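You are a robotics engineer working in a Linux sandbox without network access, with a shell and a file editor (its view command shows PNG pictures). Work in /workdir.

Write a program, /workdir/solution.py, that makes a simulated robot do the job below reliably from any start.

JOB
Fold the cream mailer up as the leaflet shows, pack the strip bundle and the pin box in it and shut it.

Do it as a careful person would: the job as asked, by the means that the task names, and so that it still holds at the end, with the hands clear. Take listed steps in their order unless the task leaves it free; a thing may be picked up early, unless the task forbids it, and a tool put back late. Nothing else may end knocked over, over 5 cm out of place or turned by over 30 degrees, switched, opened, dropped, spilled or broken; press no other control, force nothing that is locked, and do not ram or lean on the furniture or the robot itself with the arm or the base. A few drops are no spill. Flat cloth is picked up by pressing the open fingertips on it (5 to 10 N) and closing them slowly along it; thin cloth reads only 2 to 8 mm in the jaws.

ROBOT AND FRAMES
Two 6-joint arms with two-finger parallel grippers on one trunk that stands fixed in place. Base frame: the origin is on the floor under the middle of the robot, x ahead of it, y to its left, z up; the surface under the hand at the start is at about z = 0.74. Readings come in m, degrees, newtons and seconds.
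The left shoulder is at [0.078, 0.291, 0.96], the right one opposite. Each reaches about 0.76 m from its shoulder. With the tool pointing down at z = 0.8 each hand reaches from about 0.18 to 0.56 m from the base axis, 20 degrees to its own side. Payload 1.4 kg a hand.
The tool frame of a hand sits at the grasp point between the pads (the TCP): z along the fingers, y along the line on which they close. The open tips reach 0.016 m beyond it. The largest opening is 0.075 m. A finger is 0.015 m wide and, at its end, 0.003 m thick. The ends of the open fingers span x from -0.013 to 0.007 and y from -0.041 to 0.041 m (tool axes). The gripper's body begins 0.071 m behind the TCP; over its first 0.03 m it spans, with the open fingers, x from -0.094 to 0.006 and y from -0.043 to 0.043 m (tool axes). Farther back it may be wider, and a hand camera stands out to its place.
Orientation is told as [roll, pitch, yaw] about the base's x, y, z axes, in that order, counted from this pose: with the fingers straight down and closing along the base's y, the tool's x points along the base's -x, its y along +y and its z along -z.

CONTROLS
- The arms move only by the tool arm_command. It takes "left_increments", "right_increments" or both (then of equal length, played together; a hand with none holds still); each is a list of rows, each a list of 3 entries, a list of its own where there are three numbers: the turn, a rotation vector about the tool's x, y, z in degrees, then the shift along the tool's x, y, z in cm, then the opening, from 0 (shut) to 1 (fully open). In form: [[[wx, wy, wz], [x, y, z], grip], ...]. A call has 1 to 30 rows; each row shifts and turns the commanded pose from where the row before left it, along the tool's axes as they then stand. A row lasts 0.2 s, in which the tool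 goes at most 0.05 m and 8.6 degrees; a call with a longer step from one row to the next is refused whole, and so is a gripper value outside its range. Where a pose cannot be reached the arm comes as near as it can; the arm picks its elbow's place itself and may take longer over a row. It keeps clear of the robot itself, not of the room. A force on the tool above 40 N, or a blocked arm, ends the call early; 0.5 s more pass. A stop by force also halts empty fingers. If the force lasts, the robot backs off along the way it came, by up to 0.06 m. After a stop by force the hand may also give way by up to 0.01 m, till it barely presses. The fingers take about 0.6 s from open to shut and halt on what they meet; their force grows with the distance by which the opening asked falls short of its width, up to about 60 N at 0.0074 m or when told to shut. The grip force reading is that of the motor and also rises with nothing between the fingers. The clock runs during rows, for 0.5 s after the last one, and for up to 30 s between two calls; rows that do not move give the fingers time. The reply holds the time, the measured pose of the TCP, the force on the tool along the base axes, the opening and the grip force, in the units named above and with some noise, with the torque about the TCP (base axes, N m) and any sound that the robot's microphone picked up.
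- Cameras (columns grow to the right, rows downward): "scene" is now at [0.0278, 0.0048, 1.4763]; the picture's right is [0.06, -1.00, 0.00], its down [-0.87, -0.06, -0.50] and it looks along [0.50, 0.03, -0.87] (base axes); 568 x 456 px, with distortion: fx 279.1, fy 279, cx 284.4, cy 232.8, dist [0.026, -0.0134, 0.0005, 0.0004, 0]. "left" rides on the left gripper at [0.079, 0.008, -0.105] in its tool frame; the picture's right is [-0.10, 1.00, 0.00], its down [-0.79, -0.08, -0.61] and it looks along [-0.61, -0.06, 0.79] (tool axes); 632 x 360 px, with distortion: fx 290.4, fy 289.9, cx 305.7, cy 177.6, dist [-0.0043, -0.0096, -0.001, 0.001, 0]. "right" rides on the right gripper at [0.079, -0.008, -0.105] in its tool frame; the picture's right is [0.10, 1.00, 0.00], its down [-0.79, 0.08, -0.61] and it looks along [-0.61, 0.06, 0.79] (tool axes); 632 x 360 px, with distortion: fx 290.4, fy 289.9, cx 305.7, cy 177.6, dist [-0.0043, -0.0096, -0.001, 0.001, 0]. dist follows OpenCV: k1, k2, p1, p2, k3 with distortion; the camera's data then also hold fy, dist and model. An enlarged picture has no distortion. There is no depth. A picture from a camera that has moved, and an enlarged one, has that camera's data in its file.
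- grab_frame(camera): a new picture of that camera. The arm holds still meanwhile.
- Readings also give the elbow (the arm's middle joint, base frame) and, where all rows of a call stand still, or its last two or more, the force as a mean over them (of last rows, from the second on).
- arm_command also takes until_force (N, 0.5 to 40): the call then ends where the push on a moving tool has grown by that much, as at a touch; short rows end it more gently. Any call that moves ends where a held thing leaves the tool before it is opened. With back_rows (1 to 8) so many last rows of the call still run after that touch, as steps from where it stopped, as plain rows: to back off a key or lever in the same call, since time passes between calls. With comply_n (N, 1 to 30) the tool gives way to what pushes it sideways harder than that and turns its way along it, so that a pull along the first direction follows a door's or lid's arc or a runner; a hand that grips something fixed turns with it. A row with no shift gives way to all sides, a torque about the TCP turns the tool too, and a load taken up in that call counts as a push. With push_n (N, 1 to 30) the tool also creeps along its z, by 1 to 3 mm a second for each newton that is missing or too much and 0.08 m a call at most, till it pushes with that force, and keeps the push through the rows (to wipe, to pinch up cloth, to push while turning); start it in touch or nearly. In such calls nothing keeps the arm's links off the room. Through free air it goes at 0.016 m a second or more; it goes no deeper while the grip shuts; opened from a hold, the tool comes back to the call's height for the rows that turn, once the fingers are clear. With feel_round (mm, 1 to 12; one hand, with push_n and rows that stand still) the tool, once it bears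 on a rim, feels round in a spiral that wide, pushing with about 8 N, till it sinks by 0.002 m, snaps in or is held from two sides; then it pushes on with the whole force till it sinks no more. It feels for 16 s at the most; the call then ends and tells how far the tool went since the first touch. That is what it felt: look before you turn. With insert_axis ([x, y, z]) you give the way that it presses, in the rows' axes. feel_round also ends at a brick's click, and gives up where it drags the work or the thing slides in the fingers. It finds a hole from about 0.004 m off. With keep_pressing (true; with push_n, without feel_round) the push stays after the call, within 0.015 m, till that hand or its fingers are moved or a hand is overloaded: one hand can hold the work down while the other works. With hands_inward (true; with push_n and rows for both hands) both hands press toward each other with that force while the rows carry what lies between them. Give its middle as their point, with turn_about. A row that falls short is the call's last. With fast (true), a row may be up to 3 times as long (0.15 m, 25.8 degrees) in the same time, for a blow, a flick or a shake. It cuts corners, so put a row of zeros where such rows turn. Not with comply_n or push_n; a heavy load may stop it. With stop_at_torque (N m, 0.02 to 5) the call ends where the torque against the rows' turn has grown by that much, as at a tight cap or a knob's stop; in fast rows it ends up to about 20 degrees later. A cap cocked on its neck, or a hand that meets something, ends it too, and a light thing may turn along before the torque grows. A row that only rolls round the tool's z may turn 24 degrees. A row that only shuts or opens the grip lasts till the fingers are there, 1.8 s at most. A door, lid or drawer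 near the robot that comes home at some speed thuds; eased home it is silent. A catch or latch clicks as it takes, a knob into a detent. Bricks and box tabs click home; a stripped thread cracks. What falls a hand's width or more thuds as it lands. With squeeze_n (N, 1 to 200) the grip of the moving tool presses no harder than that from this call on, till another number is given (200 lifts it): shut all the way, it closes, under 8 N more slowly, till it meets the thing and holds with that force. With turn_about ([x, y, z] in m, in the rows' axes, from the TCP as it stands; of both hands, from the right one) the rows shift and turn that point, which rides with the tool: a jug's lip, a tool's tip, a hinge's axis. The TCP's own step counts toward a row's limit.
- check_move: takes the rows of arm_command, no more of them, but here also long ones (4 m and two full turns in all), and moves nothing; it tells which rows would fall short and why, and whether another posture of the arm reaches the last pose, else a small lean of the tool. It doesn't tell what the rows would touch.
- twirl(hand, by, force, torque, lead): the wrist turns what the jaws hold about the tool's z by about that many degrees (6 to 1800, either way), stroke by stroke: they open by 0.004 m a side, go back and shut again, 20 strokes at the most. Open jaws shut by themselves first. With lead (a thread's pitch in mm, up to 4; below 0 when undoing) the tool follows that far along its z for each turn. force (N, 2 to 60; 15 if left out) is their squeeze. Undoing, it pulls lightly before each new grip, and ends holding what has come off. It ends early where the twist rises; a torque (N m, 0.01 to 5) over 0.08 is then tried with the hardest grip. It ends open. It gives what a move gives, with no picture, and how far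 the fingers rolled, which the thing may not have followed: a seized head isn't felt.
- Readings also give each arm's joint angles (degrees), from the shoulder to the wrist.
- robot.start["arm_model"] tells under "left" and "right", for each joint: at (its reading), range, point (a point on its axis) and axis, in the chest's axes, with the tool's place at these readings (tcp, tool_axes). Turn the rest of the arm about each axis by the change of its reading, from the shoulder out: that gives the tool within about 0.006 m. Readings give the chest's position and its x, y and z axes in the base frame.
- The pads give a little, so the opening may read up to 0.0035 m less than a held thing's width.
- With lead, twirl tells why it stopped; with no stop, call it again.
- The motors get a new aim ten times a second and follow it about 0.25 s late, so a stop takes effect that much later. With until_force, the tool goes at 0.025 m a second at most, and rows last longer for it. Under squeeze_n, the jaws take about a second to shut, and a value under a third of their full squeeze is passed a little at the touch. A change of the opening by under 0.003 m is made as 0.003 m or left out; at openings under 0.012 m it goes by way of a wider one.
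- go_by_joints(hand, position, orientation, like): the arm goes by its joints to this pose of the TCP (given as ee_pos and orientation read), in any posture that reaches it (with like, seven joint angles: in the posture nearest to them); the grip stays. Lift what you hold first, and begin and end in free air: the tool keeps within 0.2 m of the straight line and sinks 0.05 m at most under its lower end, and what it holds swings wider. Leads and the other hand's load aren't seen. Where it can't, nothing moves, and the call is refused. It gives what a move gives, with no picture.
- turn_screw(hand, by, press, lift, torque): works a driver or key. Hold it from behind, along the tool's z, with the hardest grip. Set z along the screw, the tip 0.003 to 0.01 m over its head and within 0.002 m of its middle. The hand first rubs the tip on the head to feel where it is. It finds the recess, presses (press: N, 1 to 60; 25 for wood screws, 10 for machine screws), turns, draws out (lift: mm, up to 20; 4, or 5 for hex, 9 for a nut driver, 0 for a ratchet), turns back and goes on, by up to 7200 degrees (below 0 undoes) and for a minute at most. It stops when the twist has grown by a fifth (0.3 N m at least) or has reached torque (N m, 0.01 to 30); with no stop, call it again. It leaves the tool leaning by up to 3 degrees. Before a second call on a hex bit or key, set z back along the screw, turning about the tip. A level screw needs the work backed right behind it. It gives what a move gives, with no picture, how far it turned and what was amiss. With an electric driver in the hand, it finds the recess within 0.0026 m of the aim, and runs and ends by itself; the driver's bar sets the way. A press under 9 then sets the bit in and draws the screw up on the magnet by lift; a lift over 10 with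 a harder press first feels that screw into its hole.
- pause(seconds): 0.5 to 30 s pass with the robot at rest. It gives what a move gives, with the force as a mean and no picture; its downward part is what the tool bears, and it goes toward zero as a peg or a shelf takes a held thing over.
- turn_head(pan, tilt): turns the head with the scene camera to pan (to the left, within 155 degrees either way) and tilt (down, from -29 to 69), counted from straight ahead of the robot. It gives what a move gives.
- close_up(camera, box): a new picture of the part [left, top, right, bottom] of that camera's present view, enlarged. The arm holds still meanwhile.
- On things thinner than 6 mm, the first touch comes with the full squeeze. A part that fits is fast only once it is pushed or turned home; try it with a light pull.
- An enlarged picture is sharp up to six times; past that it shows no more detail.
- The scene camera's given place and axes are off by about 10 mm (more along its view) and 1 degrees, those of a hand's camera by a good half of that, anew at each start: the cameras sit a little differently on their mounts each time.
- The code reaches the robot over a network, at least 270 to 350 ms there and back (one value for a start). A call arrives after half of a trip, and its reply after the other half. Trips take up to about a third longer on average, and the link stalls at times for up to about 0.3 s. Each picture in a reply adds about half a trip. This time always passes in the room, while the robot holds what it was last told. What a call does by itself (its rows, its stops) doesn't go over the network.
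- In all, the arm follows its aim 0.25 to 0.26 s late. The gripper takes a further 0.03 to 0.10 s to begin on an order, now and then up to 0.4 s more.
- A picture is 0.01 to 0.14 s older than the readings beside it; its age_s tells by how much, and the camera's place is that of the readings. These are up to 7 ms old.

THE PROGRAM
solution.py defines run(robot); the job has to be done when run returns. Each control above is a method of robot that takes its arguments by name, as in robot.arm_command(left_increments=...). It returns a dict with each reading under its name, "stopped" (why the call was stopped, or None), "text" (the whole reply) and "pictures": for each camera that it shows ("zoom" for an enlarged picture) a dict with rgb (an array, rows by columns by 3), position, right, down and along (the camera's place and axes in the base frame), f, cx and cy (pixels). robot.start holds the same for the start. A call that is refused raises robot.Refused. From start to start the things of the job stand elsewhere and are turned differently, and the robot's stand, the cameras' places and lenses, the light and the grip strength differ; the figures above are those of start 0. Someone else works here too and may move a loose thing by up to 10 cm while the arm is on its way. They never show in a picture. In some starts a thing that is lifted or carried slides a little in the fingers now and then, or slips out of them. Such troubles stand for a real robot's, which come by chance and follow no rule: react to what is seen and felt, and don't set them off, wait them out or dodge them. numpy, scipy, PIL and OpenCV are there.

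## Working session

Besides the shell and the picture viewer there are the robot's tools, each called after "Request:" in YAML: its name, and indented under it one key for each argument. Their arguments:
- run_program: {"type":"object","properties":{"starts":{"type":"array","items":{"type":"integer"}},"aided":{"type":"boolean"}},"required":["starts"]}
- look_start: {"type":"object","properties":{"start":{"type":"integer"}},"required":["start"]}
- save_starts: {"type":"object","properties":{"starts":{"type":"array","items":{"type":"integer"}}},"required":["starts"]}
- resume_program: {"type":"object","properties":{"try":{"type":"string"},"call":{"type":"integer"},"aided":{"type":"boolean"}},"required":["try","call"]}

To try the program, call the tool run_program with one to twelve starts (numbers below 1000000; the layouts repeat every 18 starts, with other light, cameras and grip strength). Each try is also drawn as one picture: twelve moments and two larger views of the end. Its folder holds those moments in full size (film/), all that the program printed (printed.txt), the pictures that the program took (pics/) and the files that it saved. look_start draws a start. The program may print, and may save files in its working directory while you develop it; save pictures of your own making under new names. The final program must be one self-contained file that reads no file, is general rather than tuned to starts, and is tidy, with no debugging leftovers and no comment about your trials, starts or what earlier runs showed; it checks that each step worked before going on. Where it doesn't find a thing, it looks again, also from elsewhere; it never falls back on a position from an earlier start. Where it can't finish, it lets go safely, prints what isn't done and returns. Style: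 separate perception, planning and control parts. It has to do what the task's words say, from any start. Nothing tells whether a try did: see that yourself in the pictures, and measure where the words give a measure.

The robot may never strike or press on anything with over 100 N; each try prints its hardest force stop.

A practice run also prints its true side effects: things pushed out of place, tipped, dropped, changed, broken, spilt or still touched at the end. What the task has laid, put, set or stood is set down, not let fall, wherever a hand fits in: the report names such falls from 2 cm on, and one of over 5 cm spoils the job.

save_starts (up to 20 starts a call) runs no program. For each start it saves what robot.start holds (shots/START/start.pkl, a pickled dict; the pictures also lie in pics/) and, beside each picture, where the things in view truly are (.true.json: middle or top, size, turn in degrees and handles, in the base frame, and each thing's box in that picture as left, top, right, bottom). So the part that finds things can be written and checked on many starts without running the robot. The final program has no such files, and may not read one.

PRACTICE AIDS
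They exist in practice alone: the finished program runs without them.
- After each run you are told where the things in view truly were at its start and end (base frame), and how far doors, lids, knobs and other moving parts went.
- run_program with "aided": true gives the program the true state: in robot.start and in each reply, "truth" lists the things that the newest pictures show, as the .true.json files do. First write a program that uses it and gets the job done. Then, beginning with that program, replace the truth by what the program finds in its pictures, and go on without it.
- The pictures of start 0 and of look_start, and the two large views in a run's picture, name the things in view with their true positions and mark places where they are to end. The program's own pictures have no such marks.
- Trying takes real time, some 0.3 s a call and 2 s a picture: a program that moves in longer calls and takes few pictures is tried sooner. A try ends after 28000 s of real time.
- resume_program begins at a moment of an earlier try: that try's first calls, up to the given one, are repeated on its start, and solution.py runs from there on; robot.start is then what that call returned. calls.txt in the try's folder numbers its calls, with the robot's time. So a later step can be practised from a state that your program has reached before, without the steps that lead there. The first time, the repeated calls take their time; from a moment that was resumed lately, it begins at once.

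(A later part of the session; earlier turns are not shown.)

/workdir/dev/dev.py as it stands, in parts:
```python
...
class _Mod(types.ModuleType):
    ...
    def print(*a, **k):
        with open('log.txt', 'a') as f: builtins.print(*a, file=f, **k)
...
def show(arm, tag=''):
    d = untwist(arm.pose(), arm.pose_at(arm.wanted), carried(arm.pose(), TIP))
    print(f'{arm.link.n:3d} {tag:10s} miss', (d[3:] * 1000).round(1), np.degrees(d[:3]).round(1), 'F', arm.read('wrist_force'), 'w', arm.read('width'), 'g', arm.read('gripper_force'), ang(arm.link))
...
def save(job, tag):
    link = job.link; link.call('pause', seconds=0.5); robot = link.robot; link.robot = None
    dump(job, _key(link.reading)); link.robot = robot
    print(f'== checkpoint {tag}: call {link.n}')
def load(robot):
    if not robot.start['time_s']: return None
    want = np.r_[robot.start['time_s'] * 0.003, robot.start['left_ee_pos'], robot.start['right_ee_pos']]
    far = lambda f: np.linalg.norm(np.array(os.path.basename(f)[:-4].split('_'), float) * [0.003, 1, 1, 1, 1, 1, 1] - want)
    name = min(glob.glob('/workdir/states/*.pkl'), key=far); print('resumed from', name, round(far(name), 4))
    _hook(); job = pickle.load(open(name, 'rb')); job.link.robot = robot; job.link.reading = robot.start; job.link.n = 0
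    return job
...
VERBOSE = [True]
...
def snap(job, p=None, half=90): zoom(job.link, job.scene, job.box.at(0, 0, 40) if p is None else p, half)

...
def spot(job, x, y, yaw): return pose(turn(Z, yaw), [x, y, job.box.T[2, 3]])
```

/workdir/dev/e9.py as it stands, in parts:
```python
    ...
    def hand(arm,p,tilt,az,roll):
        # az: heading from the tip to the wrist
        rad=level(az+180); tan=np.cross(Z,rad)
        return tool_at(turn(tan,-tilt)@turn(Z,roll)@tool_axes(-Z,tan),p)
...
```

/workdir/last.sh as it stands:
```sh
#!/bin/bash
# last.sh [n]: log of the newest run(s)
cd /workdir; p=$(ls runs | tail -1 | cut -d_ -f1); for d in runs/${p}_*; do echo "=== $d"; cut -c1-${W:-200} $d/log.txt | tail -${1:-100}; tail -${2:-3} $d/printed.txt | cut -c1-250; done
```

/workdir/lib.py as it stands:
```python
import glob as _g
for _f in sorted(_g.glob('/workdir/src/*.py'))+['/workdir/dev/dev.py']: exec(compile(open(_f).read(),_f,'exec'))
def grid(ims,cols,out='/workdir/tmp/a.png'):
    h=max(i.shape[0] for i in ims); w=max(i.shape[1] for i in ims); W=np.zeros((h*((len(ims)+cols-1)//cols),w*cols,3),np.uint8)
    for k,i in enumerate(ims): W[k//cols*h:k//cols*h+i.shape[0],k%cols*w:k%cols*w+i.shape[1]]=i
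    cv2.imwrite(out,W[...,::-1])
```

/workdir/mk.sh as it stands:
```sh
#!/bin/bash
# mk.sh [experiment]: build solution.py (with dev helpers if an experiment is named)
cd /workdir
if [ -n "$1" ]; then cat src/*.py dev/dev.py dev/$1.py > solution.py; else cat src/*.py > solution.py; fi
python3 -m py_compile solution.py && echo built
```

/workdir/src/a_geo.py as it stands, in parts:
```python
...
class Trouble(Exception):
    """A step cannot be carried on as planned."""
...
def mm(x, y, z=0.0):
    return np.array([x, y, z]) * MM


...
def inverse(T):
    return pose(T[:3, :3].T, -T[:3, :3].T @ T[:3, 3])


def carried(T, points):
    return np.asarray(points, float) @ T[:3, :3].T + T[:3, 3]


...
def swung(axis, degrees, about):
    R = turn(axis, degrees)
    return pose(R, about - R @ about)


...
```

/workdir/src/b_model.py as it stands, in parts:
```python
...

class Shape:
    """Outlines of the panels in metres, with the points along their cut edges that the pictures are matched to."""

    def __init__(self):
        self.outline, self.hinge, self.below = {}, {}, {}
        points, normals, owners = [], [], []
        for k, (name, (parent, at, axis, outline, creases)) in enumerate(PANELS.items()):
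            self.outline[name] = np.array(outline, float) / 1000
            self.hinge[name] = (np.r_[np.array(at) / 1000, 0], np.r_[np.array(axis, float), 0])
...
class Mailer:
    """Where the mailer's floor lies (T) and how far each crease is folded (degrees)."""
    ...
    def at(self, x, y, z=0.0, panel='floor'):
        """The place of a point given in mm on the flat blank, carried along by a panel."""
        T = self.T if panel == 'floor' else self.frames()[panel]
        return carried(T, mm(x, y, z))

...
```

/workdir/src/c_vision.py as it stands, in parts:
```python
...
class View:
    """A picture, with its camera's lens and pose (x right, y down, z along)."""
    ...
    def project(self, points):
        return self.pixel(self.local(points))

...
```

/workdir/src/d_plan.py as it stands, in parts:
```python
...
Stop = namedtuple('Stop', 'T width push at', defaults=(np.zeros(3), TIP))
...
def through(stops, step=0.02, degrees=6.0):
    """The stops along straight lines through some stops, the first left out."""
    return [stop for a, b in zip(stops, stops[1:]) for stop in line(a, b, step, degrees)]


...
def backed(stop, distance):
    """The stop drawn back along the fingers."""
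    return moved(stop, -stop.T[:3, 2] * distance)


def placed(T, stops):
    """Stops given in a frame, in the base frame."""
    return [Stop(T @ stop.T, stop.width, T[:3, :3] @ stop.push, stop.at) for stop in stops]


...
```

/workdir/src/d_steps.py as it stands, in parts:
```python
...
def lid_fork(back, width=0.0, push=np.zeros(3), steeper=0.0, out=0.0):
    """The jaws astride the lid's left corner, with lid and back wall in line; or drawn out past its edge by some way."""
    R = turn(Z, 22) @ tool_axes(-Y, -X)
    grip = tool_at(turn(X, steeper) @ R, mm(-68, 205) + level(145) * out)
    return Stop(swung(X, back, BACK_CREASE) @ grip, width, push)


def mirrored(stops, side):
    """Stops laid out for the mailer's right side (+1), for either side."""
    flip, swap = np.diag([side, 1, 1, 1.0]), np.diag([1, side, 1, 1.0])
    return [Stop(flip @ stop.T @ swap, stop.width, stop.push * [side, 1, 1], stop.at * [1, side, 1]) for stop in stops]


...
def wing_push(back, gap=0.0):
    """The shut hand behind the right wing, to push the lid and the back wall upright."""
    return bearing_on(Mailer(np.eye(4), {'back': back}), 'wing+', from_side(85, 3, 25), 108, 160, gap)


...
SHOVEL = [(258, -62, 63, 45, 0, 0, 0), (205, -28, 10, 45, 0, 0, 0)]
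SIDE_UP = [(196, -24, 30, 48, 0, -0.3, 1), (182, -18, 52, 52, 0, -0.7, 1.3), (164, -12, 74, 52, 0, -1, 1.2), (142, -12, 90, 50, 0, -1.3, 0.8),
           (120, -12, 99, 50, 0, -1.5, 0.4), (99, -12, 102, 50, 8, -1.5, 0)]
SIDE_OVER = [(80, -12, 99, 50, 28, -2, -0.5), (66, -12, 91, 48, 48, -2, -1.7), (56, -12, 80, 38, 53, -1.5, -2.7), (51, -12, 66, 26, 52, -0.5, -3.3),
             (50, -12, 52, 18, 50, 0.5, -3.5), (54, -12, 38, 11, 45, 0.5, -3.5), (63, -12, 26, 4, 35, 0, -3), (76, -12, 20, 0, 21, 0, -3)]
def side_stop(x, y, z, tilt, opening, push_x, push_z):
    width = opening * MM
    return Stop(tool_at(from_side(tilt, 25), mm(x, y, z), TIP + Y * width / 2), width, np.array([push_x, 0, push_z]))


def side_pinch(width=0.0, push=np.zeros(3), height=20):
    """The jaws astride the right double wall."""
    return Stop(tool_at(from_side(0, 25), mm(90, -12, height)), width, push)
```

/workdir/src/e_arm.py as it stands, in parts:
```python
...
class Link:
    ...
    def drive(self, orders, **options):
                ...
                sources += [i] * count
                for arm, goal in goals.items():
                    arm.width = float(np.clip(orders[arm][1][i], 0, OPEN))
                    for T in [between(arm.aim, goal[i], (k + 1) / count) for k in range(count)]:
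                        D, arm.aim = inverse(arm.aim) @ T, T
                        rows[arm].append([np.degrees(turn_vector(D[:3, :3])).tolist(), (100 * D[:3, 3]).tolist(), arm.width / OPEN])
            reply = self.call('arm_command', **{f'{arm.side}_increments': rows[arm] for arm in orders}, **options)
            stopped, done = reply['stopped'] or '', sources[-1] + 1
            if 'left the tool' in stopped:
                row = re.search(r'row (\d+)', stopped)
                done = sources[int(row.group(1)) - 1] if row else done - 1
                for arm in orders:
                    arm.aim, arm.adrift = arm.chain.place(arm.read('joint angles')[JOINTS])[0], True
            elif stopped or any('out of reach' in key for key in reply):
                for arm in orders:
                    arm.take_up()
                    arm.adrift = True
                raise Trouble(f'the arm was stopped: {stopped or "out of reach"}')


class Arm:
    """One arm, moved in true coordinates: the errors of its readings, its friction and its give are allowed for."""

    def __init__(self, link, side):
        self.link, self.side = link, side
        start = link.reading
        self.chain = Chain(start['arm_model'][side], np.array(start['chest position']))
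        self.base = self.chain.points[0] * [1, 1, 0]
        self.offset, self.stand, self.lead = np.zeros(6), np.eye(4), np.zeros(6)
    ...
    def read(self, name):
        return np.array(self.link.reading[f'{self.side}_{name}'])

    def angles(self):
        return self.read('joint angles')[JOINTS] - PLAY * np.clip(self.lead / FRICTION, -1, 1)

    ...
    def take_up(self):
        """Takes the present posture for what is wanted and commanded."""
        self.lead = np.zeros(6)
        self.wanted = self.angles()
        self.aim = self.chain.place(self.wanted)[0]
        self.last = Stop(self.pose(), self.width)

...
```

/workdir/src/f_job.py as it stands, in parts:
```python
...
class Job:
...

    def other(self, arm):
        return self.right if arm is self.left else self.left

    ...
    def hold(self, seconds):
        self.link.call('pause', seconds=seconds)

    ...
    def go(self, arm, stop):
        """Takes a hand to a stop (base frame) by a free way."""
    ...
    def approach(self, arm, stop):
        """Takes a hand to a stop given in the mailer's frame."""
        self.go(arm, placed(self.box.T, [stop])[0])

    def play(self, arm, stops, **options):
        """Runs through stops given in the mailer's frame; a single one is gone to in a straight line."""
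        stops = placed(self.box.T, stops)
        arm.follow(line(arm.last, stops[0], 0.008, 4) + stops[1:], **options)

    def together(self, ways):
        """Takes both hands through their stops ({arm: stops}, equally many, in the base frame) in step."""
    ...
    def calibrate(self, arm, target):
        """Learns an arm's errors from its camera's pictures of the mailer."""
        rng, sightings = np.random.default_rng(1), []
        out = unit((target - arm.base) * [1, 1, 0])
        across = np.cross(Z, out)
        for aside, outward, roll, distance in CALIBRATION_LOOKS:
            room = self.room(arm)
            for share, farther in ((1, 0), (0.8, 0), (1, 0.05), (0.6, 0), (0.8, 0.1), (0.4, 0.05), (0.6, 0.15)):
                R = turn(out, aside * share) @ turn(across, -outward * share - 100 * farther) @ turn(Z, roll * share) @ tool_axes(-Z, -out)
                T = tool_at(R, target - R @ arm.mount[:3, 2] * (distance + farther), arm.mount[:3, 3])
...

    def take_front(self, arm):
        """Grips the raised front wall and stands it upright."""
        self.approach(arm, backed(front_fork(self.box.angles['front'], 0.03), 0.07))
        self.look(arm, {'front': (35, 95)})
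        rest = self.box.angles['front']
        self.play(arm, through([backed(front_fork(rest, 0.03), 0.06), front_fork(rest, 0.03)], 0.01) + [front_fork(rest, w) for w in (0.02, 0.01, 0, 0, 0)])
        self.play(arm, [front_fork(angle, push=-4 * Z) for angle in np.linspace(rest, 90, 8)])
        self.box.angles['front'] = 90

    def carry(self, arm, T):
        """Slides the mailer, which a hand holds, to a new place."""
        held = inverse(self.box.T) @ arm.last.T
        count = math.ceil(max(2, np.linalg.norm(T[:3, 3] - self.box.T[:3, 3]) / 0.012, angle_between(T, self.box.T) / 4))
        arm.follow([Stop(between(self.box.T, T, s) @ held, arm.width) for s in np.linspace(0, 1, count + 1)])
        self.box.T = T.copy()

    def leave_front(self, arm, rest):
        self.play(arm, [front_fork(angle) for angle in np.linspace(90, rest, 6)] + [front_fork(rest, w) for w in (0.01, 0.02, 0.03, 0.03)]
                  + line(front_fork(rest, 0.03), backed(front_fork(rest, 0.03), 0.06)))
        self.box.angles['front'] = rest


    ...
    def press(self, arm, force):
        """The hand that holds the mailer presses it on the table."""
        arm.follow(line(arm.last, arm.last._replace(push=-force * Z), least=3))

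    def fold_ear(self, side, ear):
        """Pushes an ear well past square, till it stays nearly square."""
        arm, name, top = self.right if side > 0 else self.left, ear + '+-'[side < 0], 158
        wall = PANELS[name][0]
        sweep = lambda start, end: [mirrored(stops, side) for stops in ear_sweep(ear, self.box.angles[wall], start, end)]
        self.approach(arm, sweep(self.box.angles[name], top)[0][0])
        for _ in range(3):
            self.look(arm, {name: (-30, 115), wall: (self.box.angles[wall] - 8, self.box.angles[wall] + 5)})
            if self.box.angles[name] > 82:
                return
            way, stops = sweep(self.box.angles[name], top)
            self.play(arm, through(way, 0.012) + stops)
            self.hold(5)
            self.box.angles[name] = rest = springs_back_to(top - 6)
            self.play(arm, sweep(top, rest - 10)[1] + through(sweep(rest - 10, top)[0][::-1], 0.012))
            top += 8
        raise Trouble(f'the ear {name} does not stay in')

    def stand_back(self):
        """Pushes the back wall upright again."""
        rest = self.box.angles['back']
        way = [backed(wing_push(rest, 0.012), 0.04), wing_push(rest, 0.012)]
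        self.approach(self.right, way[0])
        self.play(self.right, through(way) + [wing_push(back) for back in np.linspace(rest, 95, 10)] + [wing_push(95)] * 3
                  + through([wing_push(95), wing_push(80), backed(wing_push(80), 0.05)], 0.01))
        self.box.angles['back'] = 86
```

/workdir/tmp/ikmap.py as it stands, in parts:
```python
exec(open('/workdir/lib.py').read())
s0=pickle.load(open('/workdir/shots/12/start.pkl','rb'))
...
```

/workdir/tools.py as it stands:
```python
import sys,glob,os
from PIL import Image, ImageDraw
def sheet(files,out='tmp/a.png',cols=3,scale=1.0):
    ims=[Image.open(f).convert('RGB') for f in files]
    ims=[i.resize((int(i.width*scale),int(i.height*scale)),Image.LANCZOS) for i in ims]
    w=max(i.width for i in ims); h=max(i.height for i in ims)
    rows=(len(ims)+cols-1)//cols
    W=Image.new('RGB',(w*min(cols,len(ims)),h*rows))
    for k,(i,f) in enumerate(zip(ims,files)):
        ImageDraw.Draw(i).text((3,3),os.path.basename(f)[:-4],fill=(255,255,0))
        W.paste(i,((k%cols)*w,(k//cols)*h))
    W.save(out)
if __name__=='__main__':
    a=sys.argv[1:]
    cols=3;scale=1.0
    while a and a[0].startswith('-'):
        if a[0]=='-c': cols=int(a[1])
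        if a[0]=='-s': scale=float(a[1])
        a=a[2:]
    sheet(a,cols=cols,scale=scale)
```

```bash
cd /workdir; W=230 ./last.sh
```

```text
=== runs/052_start12
resumed from /workdir/states/361.5_0.3198_0.3048_0.7824_0.3769_0.1773_0.7872.pkl 0.0004
  1 r1184      miss [-4.8  3.5 -2.9] [0.9 0.7 0.5] F [ 0.2  4.2 12.2] w 0.0084 g 50.9 front=89 back=86 ear_f+=90 ear_b+=90 outer+=90 top+=70 inner+=111 wing+=1 ear_b-=-10 top-=1 inner-=1 | [0.387, 0.257, 0.743] -81.0 t1
   # 2 heard: click, click
  2 r1185      miss [-5.8  3.3 -6.2] [0.8 1.  0.5] F [-2.7 -3.   7.7] w 0.0095 g 5.7 front=89 back=88 ear_f+=90 ear_b+=90 outer+=90 top+=80 inner+=100 wing+=1 ear_b-=-10 top-=1 inner-=1 | [0.387, 0.257, 0.743] -81.0 t1
  3 r1186      miss [-3.4  3.4 -4.2] [0.9 0.6 0.3] F [-3.3 -3.  -1.1] w 0.0088 g 51.1 front=89 back=88 ear_f+=90 ear_b+=90 outer+=90 top+=80 inner+=100 wing+=1 ear_b-=-10 top-=1 inner-=1 | [0.387, 0.257, 0.743] -81.0 t1
  4 r1187      miss [-0.8  1.7  0.3] [0.4 0.1 0.2] F [-2.3 -3.1 -0.6] w 0.0199 g 0.0 front=89 back=88 ear_f+=90 ear_b+=90 outer+=90 top+=80 inner+=99 wing+=1 ear_b-=-10 top-=1 inner-=1 | [0.387, 0.257, 0.743] -81.0 t1
  5 r1188      miss [ 0.1 -2.2 -3.1] [-0.5  0.2 -0.2] F [3.6 7.6 0. ] w 0.0199 g 0.1 front=89 back=88 ear_f+=90 ear_b+=90 outer+=90 top+=80 inner+=99 wing+=1 ear_b-=-10 top-=1 | [0.385, 0.255, 0.743] -81.0 t1
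  6 r1190      miss [-0.9 -0.9 -4.1] [-0.2  0.4  0.2] F [ 2.8  5.2 -0.4] w 0.0 g 39.3 front=89 back=88 ear_f+=90 ear_b+=90 outer+=90 top+=80 inner+=99 wing+=1 ear_b-=-10 top-=1 | [0.385, 0.255, 0.743] -81.0 t1
 10            miss [ 1.8 -1.1  1.7] [-0.1 -0.3 -0.2] F [-0.1 -0.1  0.9] w 0.0 g 39.4 front=89 back=88 ear_f+=90 ear_b+=90 outer+=90 top+=80 inner+=99 wing+=1 ear_b-=-10 top-=1 | [0.385, 0.255, 0.743] -81.0 t1
 11 r1191      miss [ 1.1 -0.7  1.3] [-0.1 -0.3 -0.1] F [0.2 0.2 1.5] w 0.0 g 39.6 front=89 back=88 ear_f+=90 ear_b+=90 outer+=90 top+=80 inner+=99 wing+=1 ear_b-=-10 top-=1 | [0.385, 0.255, 0.743] -81.0 t1
 12 r1193      miss [-0.4 -1.9 -1. ] [-0.3 -0.   0.1] F [-2.1  0.9  5.8] w 0.0 g 39.1 front=89 back=88 ear_f+=90 ear_b+=90 outer+=90 top+=80 inner+=99 wing+=1 ear_b-=-10 top-=1 | [0.385, 0.255, 0.743] -81.0 t1

 13 r1193      miss [-1.2 -2.4 -2.5] [-0.4  0.2  0.1] F [-0.7 -0.5  9.9] w 0.0 g 39.0 front=90 back=88 ear_f+=90 ear_b+=90 outer+=90 top+=80 inner+=99 wing+=1 ear_b-=-10 top-=1 | [0.385, 0.255, 0.743] -81.0 t1

 14 r1193      miss [-2.6 -3.3 -4.6] [-0.5  0.5  0.2] F [-2.2 -1.5 12.8] w 0.0 g 39.6 front=90 back=88 ear_f+=90 ear_b+=90 outer+=90 top+=80 inner+=99 wing+=1 ear_b-=-10 top-=1 | [0.385, 0.255, 0.743] -81.0 t1

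 15 r1193      miss [-4.2 -3.3 -5. ] [-0.7  0.7  0.3] F [-2.4 -3.2 16.5] w 0.0 g 39.5 front=90 back=88 ear_f+=90 ear_b+=90 outer+=90 top+=80 inner+=99 wing+=1 ear_b-=-10 top-=1 | [0.385, 0.255, 0.743] -81.0 t1

 16 r1193      miss [-6.3 -5.7 -8.2] [-1.1  1.2  0.4] F [-0.6  0.6 20.4] w 0.0 g 39.0 front=90 back=88 ear_f+=90 ear_b+=90 outer+=90 top+=80 inner+=99 wing+=1 ear_b-=-10 top-=1 | [0.385, 0.255, 0.743] -81.0 t1
oint angles: [55.5, 51.0, 0.0, 71.7, 26.6, 99.6, 46.2]
right_elbow: [0.187, -0.1138, 1.126]
right joints allow a turn about the tool's z of: [70.0, -170.0]
chest position: [0.0, -0.0001, 0.9599]
chest axes: [[1.0, 0.0, 0.0003], [0.0, 1.0, 0.0001], [-0.0003, -0.0001, 1.0]]
head pan, tilt: [0.9, 68.8]
 17 r1194      miss [ 2.3 -1.7 -0.6] [-0.2 -0.1  0. ] F [ 3.9  7.3 -0.5] w 0.0 g 39.9 front=90 back=88 ear_f+=90 ear_b+=90 outer+=90 top+=80 inner+=99 wing+=1 ear_b-=-10 top-=1 | [0.385, 0.255, 0.743] -81.0 t1
    look r [(24, 155)] [-0.95  1.2  -0.93  0.26] 
== checkpoint pressed: call 20
```

```bash
cd /workdir
cat > tmp/top2.py <<'EOF'
exec(open('/workdir/lib.py').read())
ims=[]
for k in range(18):
    s=pickle.load(open(f'/workdir/shots/{k}/start.pkl','rb')); v=View(s['pictures']['scene'])
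    res=0.004
    xs=np.arange(.95,.05,-res); ys=np.arange(.80,-.50,-res)
    G=np.stack(np.meshgrid(xs,ys,indexing='ij'),-1); G=np.dstack([G,np.full(G.shape[:2],.74)])
    uv=v.project(G).astype(np.float32)
    im=cv2.remap(v.rgb,uv[...,0],uv[...,1],cv2.INTER_LINEAR)
    for x in (.2,.4,.6,.8):
        for y in (-.4,-.2,0,.2,.4,.6): cv2.circle(im,(int((.8-y)/res),int((.95-x)/res)),1 if (x,y)!=(.4,0) else 3,(255,0,255),-1)
    cv2.putText(im,str(k),(3,14),0,.5,(255,255,0),2); ims.append(im)
grid(ims,5)
EOF
python3 tmp/top2.py
```

```text
(no output)
```

View /workdir/tmp/a.png

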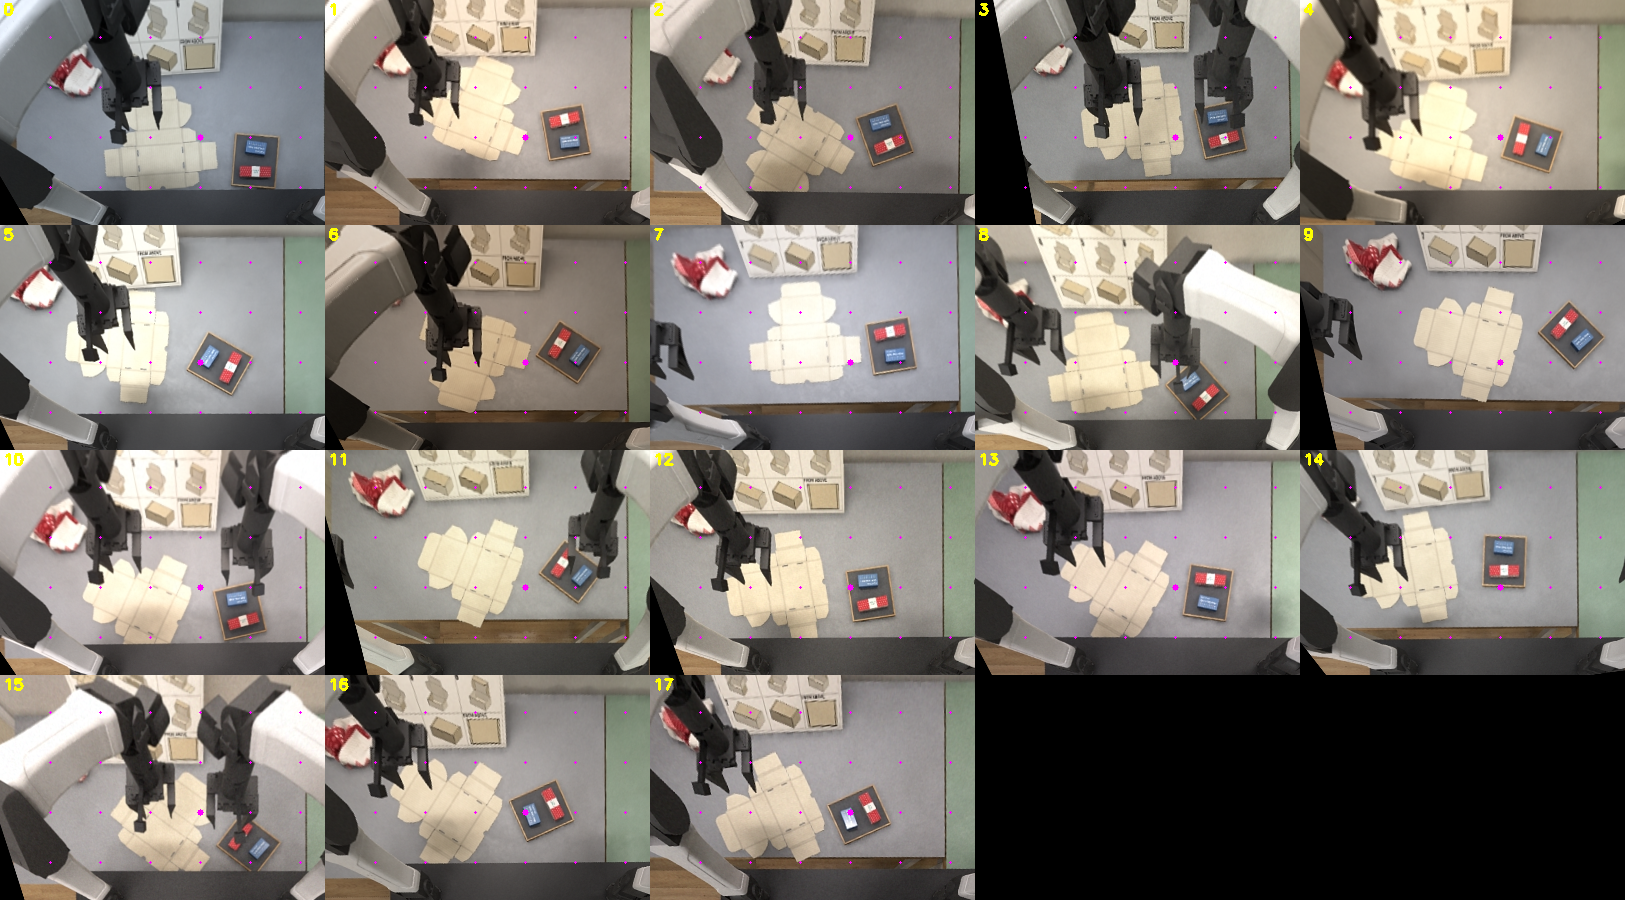

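```bash
cd /workdir; grep -h "out of reach" runs/*/log.txt | cut -c1-330 | sort | uniq | head -12; grep -h "left the tool" runs/*/log.txt | cut -c1-300 | head -3; grep -h "^   #" runs/0[3-5]*/log.txt | sed 's/^   # [0-9]* //' | cut -d: -f1 | sort | uniq -c
```

```text
    raise Trouble(f'the arm was stopped: {stopped or "out of reach"}')
   # 2 left hand out of reach, approached as far as the arm can: row 7 (row 7: the arm would meet the robot's body; short by 0.005 m and 5.0 degrees)
   # 5 left hand out of reach, approached as far as the arm can: row 16 (row 16: the arm would meet the robot's body; short by 0.003 m and 1.0 degrees)
   # 164 stopped in row 2 (left hand): the held thing left the tool; the commanded pose is now the measured one
   # 11 stopped in row 2 (left hand): the held thing left the tool; the commanded pose is now the measured one
      3 heard
      1 left hand out of reach, approached as far as the arm can
      1 stopped in row 5 (left hand)
      1 stops so far
```

```bash
cd /workdir; python3 - <<'EOF'
import re
p='src/e_arm.py'; s=open(p).read()
old=s[s.index("            elif stopped or any('out of reach'"):s.index("class Arm:")]
new='''            elif stopped or any(float(far) > 0.008 or float(turned) > 6 for far, turned in shortfalls):
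                for arm in orders:
                    arm.take_up()
                    arm.adrift = True
                raise Trouble(f'the arm was stopped: {stopped or "out of reach"}')
            elif shortfalls:
                for arm in orders:
                    arm.adrift = True


'''
s=s.replace(old,new)
s=s.replace("""            if 'left the tool' in stopped:""","""            shortfalls = re.findall(r'short by ([\\d.]+) m and ([\\d.]+) degrees', reply['text'])
            if 'left the tool' in stopped:""")
open(p,'w').write(s)

p='src/d_steps.py'; s=open(p).read()
s=s.replace('''def mirrored(stops, side):''','''def lid_bend(back):
    """The grip on the lid while it folds the back wall; far over, it pushes near the crease so as not to bend the lid."""
    stop = lid_fork(back, push=-Z * np.interp(back, (80, 120, 135, 155), (2.5, 4, 4.5, 7)))
    near_crease = Mailer(np.eye(4), {'back': back}).at(-68, np.interp(back, (125, 150), (205, 140)), 0, 'back')
    return stop._replace(at=carried(inverse(stop.T), near_crease))


def mirrored(stops, side):''')
open(p,'w').write(s)

p='src/f_job.py'; s=open(p).read()
s=s.replace('''    def take_front(self, arm):''','''    def fold_back(self):
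        """Folds the back wall far past square by the lid, so that it stays square, and lets go."""
        arm = self.left
        self.play(arm, [lid_bend(back) for back in np.r_[np.arange(self.box.angles['back'], 140, 3.5), np.linspace(140, 156, 10)]])
        self.hold(7)
        self.play(arm, [lid_fork(back, push=-2 * Z) for back in np.linspace(150, 90, 16)] + [lid_fork(90, w) for w in (0.01, 0.03, 0.055, 0.055)])
        self.play(arm, through([lid_fork(90, 0.055), lid_fork(90, 0.055, out=0.06)], 0.012))
        self.box.angles.update({'back': 87, 'ear_b+': -10, 'ear_b-': -10})

    def take_front(self, arm):''')
s=s.replace("arm, name, top = self.right if side > 0 else self.left, ear + '+-'[side < 0], 158","arm, name, top = self.hand(side), sided(ear, side), 158")
s=s.replace('''    def other(self, arm):''','''    def hand(self, side):
        return self.right if side > 0 else self.left

    def other(self, arm):''')
s=s[:s.index("    def stand_back(self):")]+'''    def stand_back(self, side):
        """Pushes the back wall upright again."""
        arm, rest = self.hand(side), self.box.angles['back']
        way = [backed(wing_push(rest, 0.012), 0.04), wing_push(rest, 0.012)]
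        self.approach(arm, mirrored(way, side)[0])
        self.play(arm, mirrored(through(way) + [wing_push(back) for back in np.linspace(rest, 95, 10)] + [wing_push(95)] * 3
                                + through([wing_push(95), wing_push(80), backed(wing_push(80), 0.05)], 0.01), side))
        self.box.angles['back'] = 86

    def roll_side(self, side):
        """Raises a side flap, rolls it over the ears and seats its tabs; the hand ends holding the double wall."""
        arm, holder = self.hand(side), self.hand(-side)
        course = lambda rows: mirrored([side_stop(*row) for row in rows], side)
        pinch = lambda width, force: mirrored([side_pinch(width, -force * Z)], side)[0]
        held = inverse(self.box.T) @ holder.last.T
        tipped = lambda angle: Stop(swung(-side * Y, angle, mm(-93 * side, 0)) @ held, 0.0)
        self.approach(arm, course(SHOVEL)[0])
        self.play(holder, [tipped(angle) for angle in (0, 0, 2, 4, 6, 8)])
        self.play(arm, through(course(SHOVEL), 0.01))
        self.together({arm: placed(self.box.T, course(SIDE_UP[:2])), holder: placed(self.box.T, [tipped(6), tipped(0)])})
        self.press(holder, 8)
        self.play(arm, through(course(SIDE_UP[1:] + SIDE_OVER), 0.008, 4))
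        self.play(arm, [pinch(width, 3) for width in (0.015, 0.008, 0, 0, 0)] + [pinch(0, force) for force in (6, 9, 12, 12)])
        self.play(arm, [pinch(0, 12)] * 8, squeeze_n=4)
        self.play(arm, [pinch(0, 3)] * 3, squeeze_n=200)
        self.box.angles.update({sided(name, side): angle for name, angle in ROLLED.items()})
'''
open(p,'w').write(s)

p='src/b_model.py'; s=open(p).read()
s=s.replace('''class Shape:''','''ROLLED = {'ear_f': 90, 'ear_b': 90, 'outer': 90, 'top': 80, 'inner': 99}     # the creases of a finished side wall


def sided(name, side):
    return name + '+-'[side < 0]


class Shape:''')
open(p,'w').write(s)
EOF
cat > dev/e25.py <<'EOF'
def run(robot):
    job=load(robot); L,R,link=job.left,job.right,job.link; VERBOSE[0]=True
    try:
        job.play(R,[side_pinch(0,-f*Z) for f in (3,6,9,12,12)])
        job.play(R,[side_pinch(0,-12*Z)]*8,squeeze_n=4)
        job.play(R,[side_pinch(0,-3*Z)]*3,squeeze_n=200)
        job.box.angles.update({sided(name, 1): angle for name, angle in ROLLED.items()})
        job.leave_front(L,90)
        job.carry(R,spot(job,.415,.20,-95)); job.press(R,10); show(R)
        save(job,'carried')
        job.fold_ear(-1,'ear_b'); snap(job)
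        job.fold_ear(-1,'ear_f'); snap(job)
        save(job,'ears')
        job.stand_back(-1); snap(job)
        job.roll_side(-1); snap(job)
        save(job,'rolled')
    except Trouble as e:
        print('TROUBLE', e); traceback.print_exc(file=open('log.txt','a')); snap(job)
EOF
./mk.sh e25
```

```text
built
```

Request:
resume_program:
  try: "048_start12"
  call: 149
  aided: true

```text
start 12: the program ran to its end; ended at 428 s after 24 calls; force stops 0; side effects: kit box right side is still touched; kit box right inner is still touched; picture: runs/053_start12/film.png
truly, at the start (base frame, m): cream mailer middle [0.396, 0.21, 0.741], turned 9.0 degrees; strip bundle middle [0.318, -0.092, 0.756], turned 101.0 degrees; cream mailer inside top [0.396, 0.214, 0.743], turned 9.0 degrees; pin box middle [0.406, -0.074, 0.756], turned 94.0 degrees; cream mailer left back ear middle [0.27, 0.276, 0.741], turned to 0.0 degrees (shut 90.0, open 0.0); cream mailer left outer wall middle [0.275, 0.191, 0.741], turned to -0.0 degrees (shut 90.0, open 0.0); cream mailer back wall middle [0.383, 0.295, 0.741], turned to -0.0 degrees (shut 90.0, open 0.0); cream mailer left wall top middle [0.242, 0.186, 0.741], turned to 0.0 degrees (shut 90.0, open 0.0); cream mailer left lid wing middle [0.267, 0.363, 0.741], turned to 0.0 degrees (shut 90.0, open 0.0); cream mailer left inner wall middle [0.21, 0.181, 0.741], turned to 0.0 degrees (shut 90.0, open 0.0); cream mailer lid middle [0.37, 0.378, 0.741], turned to -0.0 degrees (shut 90.0, open 0.0); cream mailer left front ear middle [0.296, 0.108, 0.741], turned to -0.0 degrees (shut 90.0, open 0.0); cream mailer front wall middle [0.41, 0.125, 0.741], turned to 0.0 degrees (shut 90.0, open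 0.0); cream mailer right back ear middle [0.496, 0.311, 0.741], turned to 0.0 degrees (shut 90.0, open 0.0); cream mailer tuck flap middle [0.357, 0.458, 0.741], turned to -0.0 degrees (shut 90.0, open 0.0); cream mailer right lid wing middle [0.472, 0.395, 0.741], turned to 0.0 degrees (shut 90.0, open 0.0)
truly, at the end (base frame, m): cream mailer middle [0.421, 0.198, 0.742], turned -95.0 degrees; strip bundle middle [0.318, -0.092, 0.756], turned 101.0 degrees; cream mailer inside top [0.425, 0.198, 0.743], turned -95.0 degrees; pin box middle [0.406, -0.074, 0.756], turned 94.0 degrees; cream mailer right front ear middle [0.381, 0.111, 0.77], turned to 89.5 degrees (shut 90.0, open 0.0); cream mailer right outer wall middle [0.412, 0.105, 0.771], turned to 89.7 degrees (shut 90.0, open 0.0); cream mailer right inner wall middle [0.413, 0.111, 0.773], turned to 100.0 degrees (shut 90.0, open 0.0); cream mailer right wall top middle [0.413, 0.108, 0.801], turned to 80.4 degrees (shut 90.0, open 0.0); cream mailer right back ear middle [0.445, 0.105, 0.77], turned to 89.5 degrees (shut 90.0, open 0.0); cream mailer left wall top middle [0.435, 0.353, 0.743], turned to 1.1 degrees (shut 90.0, open 0.0); cream mailer left front ear middle [0.396, 0.288, 0.771], turned to 97.1 degrees (shut 90.0, open 0.0); cream mailer left outer wall middle [0.432, 0.321, 0.743], turned to 0.6 degrees (shut 90.0, open 0.0); cream mailer left inner wall middle [0.438, 0.386, 0.745], turned to 1.2 degrees (shut 90.0, open 0.0); cream mailer front wall middle [0.364, 0.203, 0.771], turned to 89.0 degrees (shut 90.0, open 0.0); cream mailer left back ear middle [0.461, 0.285, 0.771], turned to 89.6 degrees (shut 90.0, open 0.0); cream mailer right lid wing middle [0.47, 0.089, 0.856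], turned to 1.3 degrees (shut 90.0, open 0.0)
truly, parts that move: cream mailer left back ear turns from 90 (shut) to 0 (open) degrees: 0 at the start, -10.4 to 153.6 on the way, 89.6 at the end; cream mailer left outer wall turns from 90 (shut) to 0 (open) degrees: -0 at the start, -0 to 0.7 on the way, 0.6 at the end; cream mailer back wall turns from 90 (shut) to 0 (open) degrees: -0 at the start, -0 to 88.1 on the way, 88.1 at the end; cream mailer left wall top turns from 90 (shut) to 0 (open) degrees: 0 at the start, 0 to 1.2 on the way, 1.1 at the end; cream mailer left lid wing turns from 90 (shut) to 0 (open) degrees: 0 at the start, -0.4 to 0 on the way, -0.4 at the end; cream mailer left inner wall turns from 90 (shut) to 0 (open) degrees: 0 at the start, 0 to 1.3 on the way, 1.2 at the end; cream mailer lid turns from 90 (shut) to 0 (open) degrees: -0 at the start, -0 to 0.6 on the way, 0.6 at the end; cream mailer left front ear turns from 90 (shut) to 0 (open) degrees: -0 at the start, -0 to 165.5 on the way, 97.1 at the end
```

```bash
cd /workdir; W=250 ./last.sh; d=runs/$(ls runs | tail -1); python3 tools.py -c 3 -s 0.8 $d/pics/*zoom.png $d/look_*.png
```

```text
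=== runs/053_start12
resumed from /workdir/states/361.5_0.3198_0.3048_0.7824_0.3769_0.1773_0.7872.pkl 0.0004
  1 r1232      miss [-4.8  3.5 -2.9] [0.9 0.7 0.5] F [ 0.2  4.2 12.2] w 0.0084 g 50.9 front=89 back=86 ear_f+=90 ear_b+=90 outer+=90 top+=70 inner+=111 wing+=1 ear_b-=-10 top-=1 inner-=1 | [0.387, 0.257, 0.743] -81.0 t1
   # 2 heard: click, click
  2 r1233      miss [-5.8  3.3 -6.2] [0.8 1.  0.5] F [-2.7 -3.   7.7] w 0.0095 g 5.7 front=89 back=88 ear_f+=90 ear_b+=90 outer+=90 top+=80 inner+=100 wing+=1 ear_b-=-10 top-=1 inner-=1 | [0.387, 0.257, 0.743] -81.0 t1
  3 r1234      miss [-3.7  2.8 -3.9] [0.7 0.7 0.3] F [-4.6 -4.6  0.4] w 0.0088 g 50.5 front=89 back=88 ear_f+=90 ear_b+=90 outer+=90 top+=80 inner+=100 wing+=1 ear_b-=-10 top-=1 inner-=1 | [0.387, 0.256, 0.743] -81.0 t1
  4 l1086      miss [-0.8  1.8  1.2] [ 1.   0.3 -0.1] F [ 0.3 -1.4 -2.9] w 0.0301 g 0.1 front=89 back=88 ear_f+=90 ear_b+=90 outer+=90 top+=80 inner+=100 wing+=1 ear_b-=-10 top-=1 | [0.386, 0.254, 0.743] -81.0 t1
  6            miss [-4.4 -0.2 -5.4] [0.2 1.2 0. ] F [4.  6.6 8.5] w 0.0088 g 51.0 front=89 back=88 ear_f+=90 ear_b+=90 outer+=90 top+=80 inner+=100 wing+=1 top-=1 inner-=1 | [0.42, 0.2, 0.742] -95.0 t0
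== checkpoint carried: call 7
    look l [(31, 71)] [0.05 0.32 1.86 0.86] ear_b-=-18(-10) back=86(88)
 11 l1108      miss [ 0.2 -2.3  1.9] [-0.2 -0.2 -0.3] F [0.  3.5 2.3] w 0.0 g 38.4 front=89 back=88 ear_f+=90 outer+=90 top+=80 inner+=100 wing+=1 ear_b-=154 top-=1 inner-=1 | [0.42, 0.2, 0.742] -95.0 t0
 13 l1111      miss [-0.4 -1.5 -1. ] [-0.1  0.5  0.1] F [-0.4 -2.  -3.4] w 0.0 g 37.9 front=89 back=88 ear_f+=90 outer+=90 top+=80 inner+=100 wing+=1 ear_b-=90 top-=1 inner-=1 | [0.42, 0.199, 0.742] -95.0 t0
    look l [(73, 100)] [-0.21  3.79 -0.91  0.57] ear_b-=90(90) back=89(88)
    look l [(81, 120)] [ 0.24 -3.24 -2.24 -1.29] ear_f-=-1(0) front=93(89)
 18 l1108      miss [-2.7 -1.9  0.4] [-0.1  0.8 -0.3] F [-2.2 -0.3  1.6] w 0.0 g 37.5 front=89 back=88 ear_f+=90 ear_b+=90 outer+=90 top+=80 inner+=100 wing+=1 ear_f-=166 ear_b-=90 top-=1 | [0.421, 0.198, 0.742] -95.0 t0
 20 l1111      miss [ 0.3 -0.9 -0.7] [-0.2  0.1 -0.2] F [-0.7 -2.1 -2.3] w 0.0 g 38.1 front=89 ear_f+=90 ear_b+=90 outer+=90 top+=80 inner+=100 wing+=1 ear_f-=97 ear_b-=90 top-=1 inner-=1 | [0.421, 0.198, 0.742] -95.0 t0
    look l [(92, 143)] [-0.21  2.63  1.02  1.5 ] ear_f-=99(97) front=92(89)
== checkpoint ears: call 23
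TROUBLE the left arm does not reach
Traceback (most recent call last):
  File "solution.py", line 1242, in run
    job.stand_back(-1); snap(job)
    ~~~~~~~~~~~~~~^^^^
  File "solution.py", line 1119, in stand_back
    self.approach(arm, mirrored(way, side)[0])
    ~~~~~~~~~~~~~^^^^^^^^^^^^^^^^^^^^^^^^^^^^^
  File "solution.py", line 964, in approach
    self.go(arm, placed(self.box.T, [stop])[0])
    ~~~~~~~^^^^^^^^^^^^^^^^^^^^^^^^^^^^^^^^^^^^
  File "solution.py", line 956, in go
    raise Trouble(f'the {arm.side} arm does not reach')
<run_path>.Trouble: the left arm does not reach
```

View /workdir/tmp/a.png

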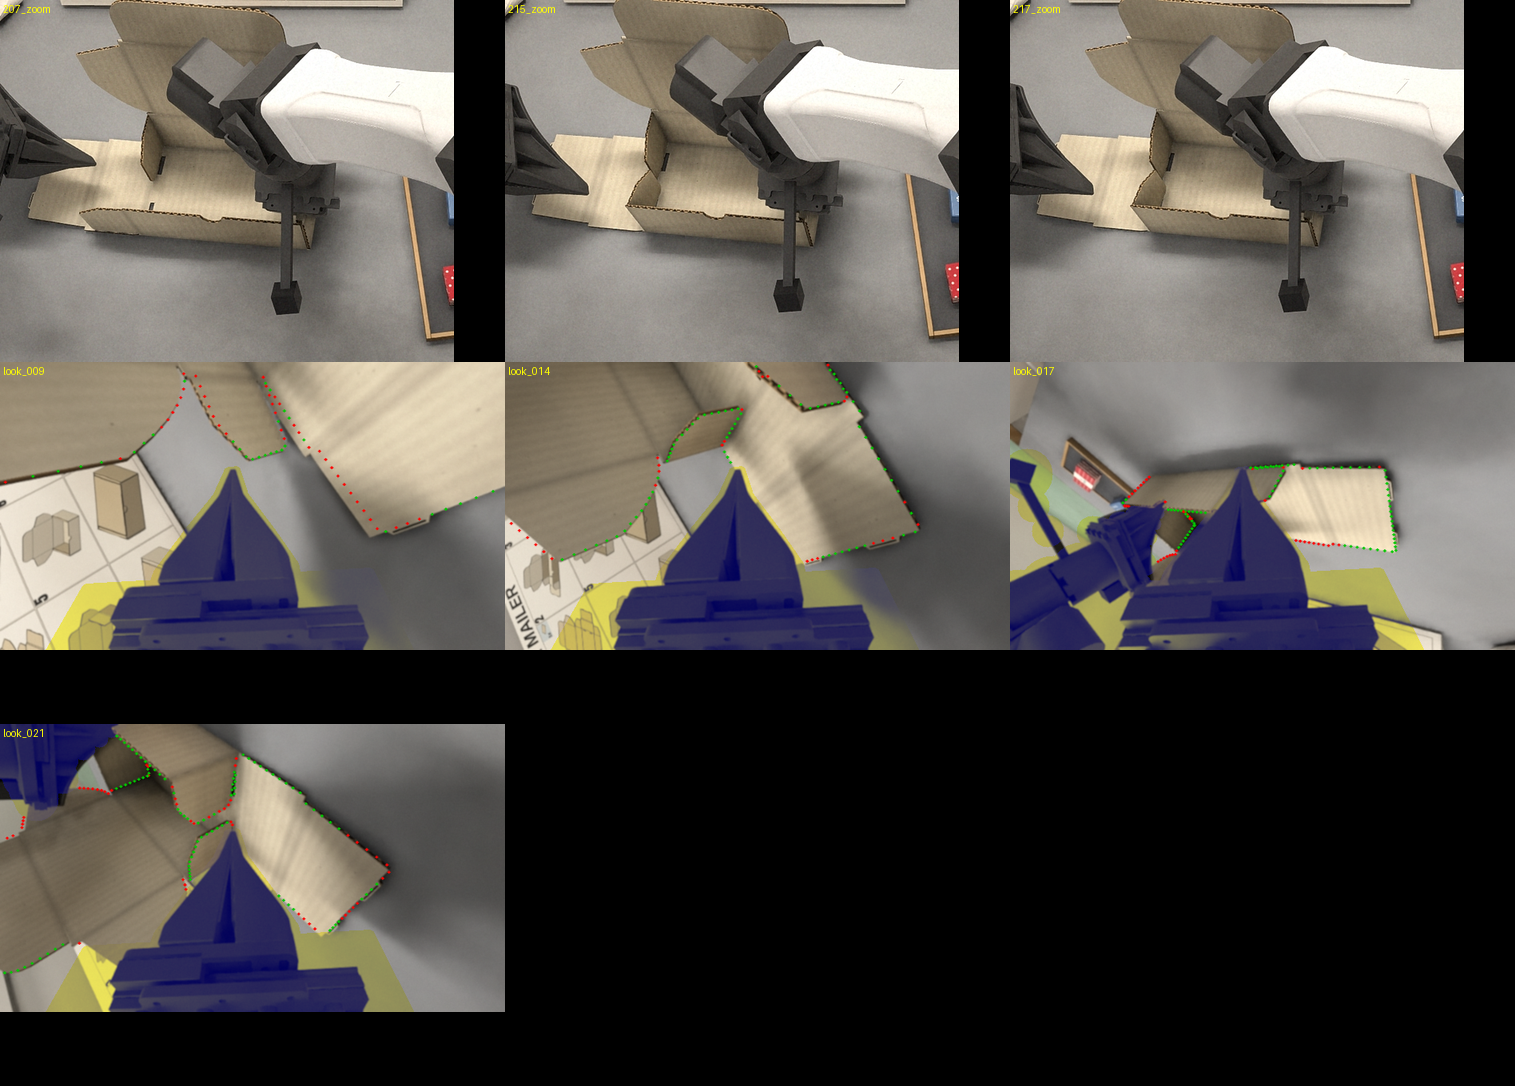

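```bash
cd /workdir; cat > ck.sh <<'EOF'
#!/bin/bash
# ck.sh: checkpoints of the newest run as resume call numbers
cd /workdir; for d in runs/$(ls runs | tail -1 | cut -d_ -f1)_*; do echo $d $(grep "== checkpoint" $d/log.txt | sed 's/== checkpoint //') " first call: $(head -1 $d/calls.txt)  pauses: $(grep pause $d/calls.txt | tail -12 | cut -d' ' -f1 | tr '\n' ' ')"; done
EOF
chmod +x ck.sh; ./ck.sh
cat > dev/e26.py <<'EOF'
def run(robot):
    job=load(robot); L,R,link=job.left,job.right,job.link; VERBOSE[0]=True
    try:
        job.roll_side(-1); snap(job)
        save(job,'rolled')
    except Trouble as e:
        print('TROUBLE', e); traceback.print_exc(file=open('log.txt','a')); snap(job)
EOF
./mk.sh e26
```

```text
runs/053_start12 carried: call 7 ears: call 23  first call: 1 2.2 s arm_command  pauses: 90 97 111 116 122 126 138 149 156 161 168 172 
built
```

Request:
resume_program:
  try: "053_start12"
  call: 172
  aided: true

```text
start 12: the program ran to its end; ended at 457 s after 13 calls; force stops 0; side effects: kit box right side is still touched; kit box right inner is still touched; kit box left side is still touched; kit box left inner is still touched; picture: runs/054_start12/film.png
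truly, at the start (base frame, m): cream mailer middle [0.396, 0.21, 0.741], turned 9.0 degrees; strip bundle middle [0.318, -0.092, 0.756], turned 101.0 degrees; cream mailer inside top [0.396, 0.214, 0.743], turned 9.0 degrees; pin box middle [0.406, -0.074, 0.756], turned 94.0 degrees; cream mailer left back ear middle [0.27, 0.276, 0.741], turned to 0.0 degrees (shut 90.0, open 0.0); cream mailer left outer wall middle [0.275, 0.191, 0.741], turned to -0.0 degrees (shut 90.0, open 0.0); cream mailer back wall middle [0.383, 0.295, 0.741], turned to -0.0 degrees (shut 90.0, open 0.0); cream mailer left wall top middle [0.242, 0.186, 0.741], turned to 0.0 degrees (shut 90.0, open 0.0); cream mailer left lid wing middle [0.267, 0.363, 0.741], turned to 0.0 degrees (shut 90.0, open 0.0); cream mailer left inner wall middle [0.21, 0.181, 0.741], turned to 0.0 degrees (shut 90.0, open 0.0); cream mailer lid middle [0.37, 0.378, 0.741], turned to -0.0 degrees (shut 90.0, open 0.0); cream mailer left front ear middle [0.296, 0.108, 0.741], turned to -0.0 degrees (shut 90.0, open 0.0); cream mailer front wall middle [0.41, 0.125, 0.741], turned to 0.0 degrees (shut 90.0, open 0.0); cream mailer right back ear middle [0.496, 0.311, 0.741], turned to 0.0 degrees (shut 90.0, open 0.0); cream mailer tuck flap middle [0.357, 0.458, 0.741], turned to -0.0 degrees (shut 90.0, open 0.0); cream mailer right lid wing middle [0.472, 0.395, 0.741], turned to 0.0 degrees (shut 90.0, open 0.0)
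truly, at the end (base frame, m): cream mailer middle [0.426, 0.193, 0.742], turned -96.0 degrees; strip bundle middle [0.318, -0.092, 0.756], turned 101.0 degrees; cream mailer inside top [0.43, 0.193, 0.743], turned -96.0 degrees; pin box middle [0.406, -0.074, 0.756], turned 94.0 degrees; cream mailer left front ear middle [0.404, 0.286, 0.77], turned to 89.5 degrees (shut 90.0, open 0.0); cream mailer right front ear middle [0.385, 0.107, 0.77], turned to 89.6 degrees (shut 90.0, open 0.0); cream mailer right outer wall middle [0.416, 0.1, 0.771], turned to 90.0 degrees (shut 90.0, open 0.0); cream mailer right inner wall middle [0.417, 0.107, 0.773], turned to 99.7 degrees (shut 90.0, open 0.0); cream mailer left outer wall middle [0.436, 0.286, 0.771], turned to 89.7 degrees (shut 90.0, open 0.0); cream mailer left inner wall middle [0.435, 0.28, 0.773], turned to 100.2 degrees (shut 90.0, open 0.0); cream mailer right wall top middle [0.417, 0.104, 0.801], turned to 80.8 degrees (shut 90.0, open 0.0); cream mailer left wall top middle [0.436, 0.283, 0.801], turned to 80.2 degrees (shut 90.0, open 0.0); cream mailer right back ear middle [0.449, 0.1, 0.77], turned to 89.6 degrees (shut 90.0, open 0.0); cream mailer left back ear middle [0.468, 0.279, 0.77], turned to 89.5 degrees (shut 90.0, open 0.0); cream mailer front wall middle [0.369, 0.199, 0.771], turned to 89.0 degrees (shut 90.0, open 0.0); cream mailer right lid wing middle [0.473, 0.084, 0.856], turned to 1.3 degrees (shut 90.0, open 0.0)
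truly, parts that move: cream mailer left back ear turns from 90 (shut) to 0 (open) degrees: 0 at the start, -10.4 to 153.6 on the way, 89.5 at the end; cream mailer left outer wall turns from 90 (shut) to 0 (open) degrees: -0 at the start, -0 to 89.9 on the way, 89.7 at the end; cream mailer back wall turns from 90 (shut) to 0 (open) degrees: -0 at the start, -0 to 88.5 on the way, 88.5 at the end; cream mailer left wall top turns from 90 (shut) to 0 (open) degrees: 0 at the start, 0 to 98.3 on the way, 80.2 at the end; cream mailer left lid wing turns from 90 (shut) to 0 (open) degrees: 0 at the start, -0.4 to 0 on the way, -0.3 at the end; cream mailer left inner wall turns from 90 (shut) to 0 (open) degrees: 0 at the start, 0 to 108.4 on the way, 100.2 at the end; cream mailer lid turns from 90 (shut) to 0 (open) degrees: -0 at the start, -0 to 0.6 on the way, 0.6 at the end; cream mailer left front ear turns from 90 (shut) to 0 (open) degrees: -0 at the start, -0 to 165.5 on the way, 89.5 at the end
```

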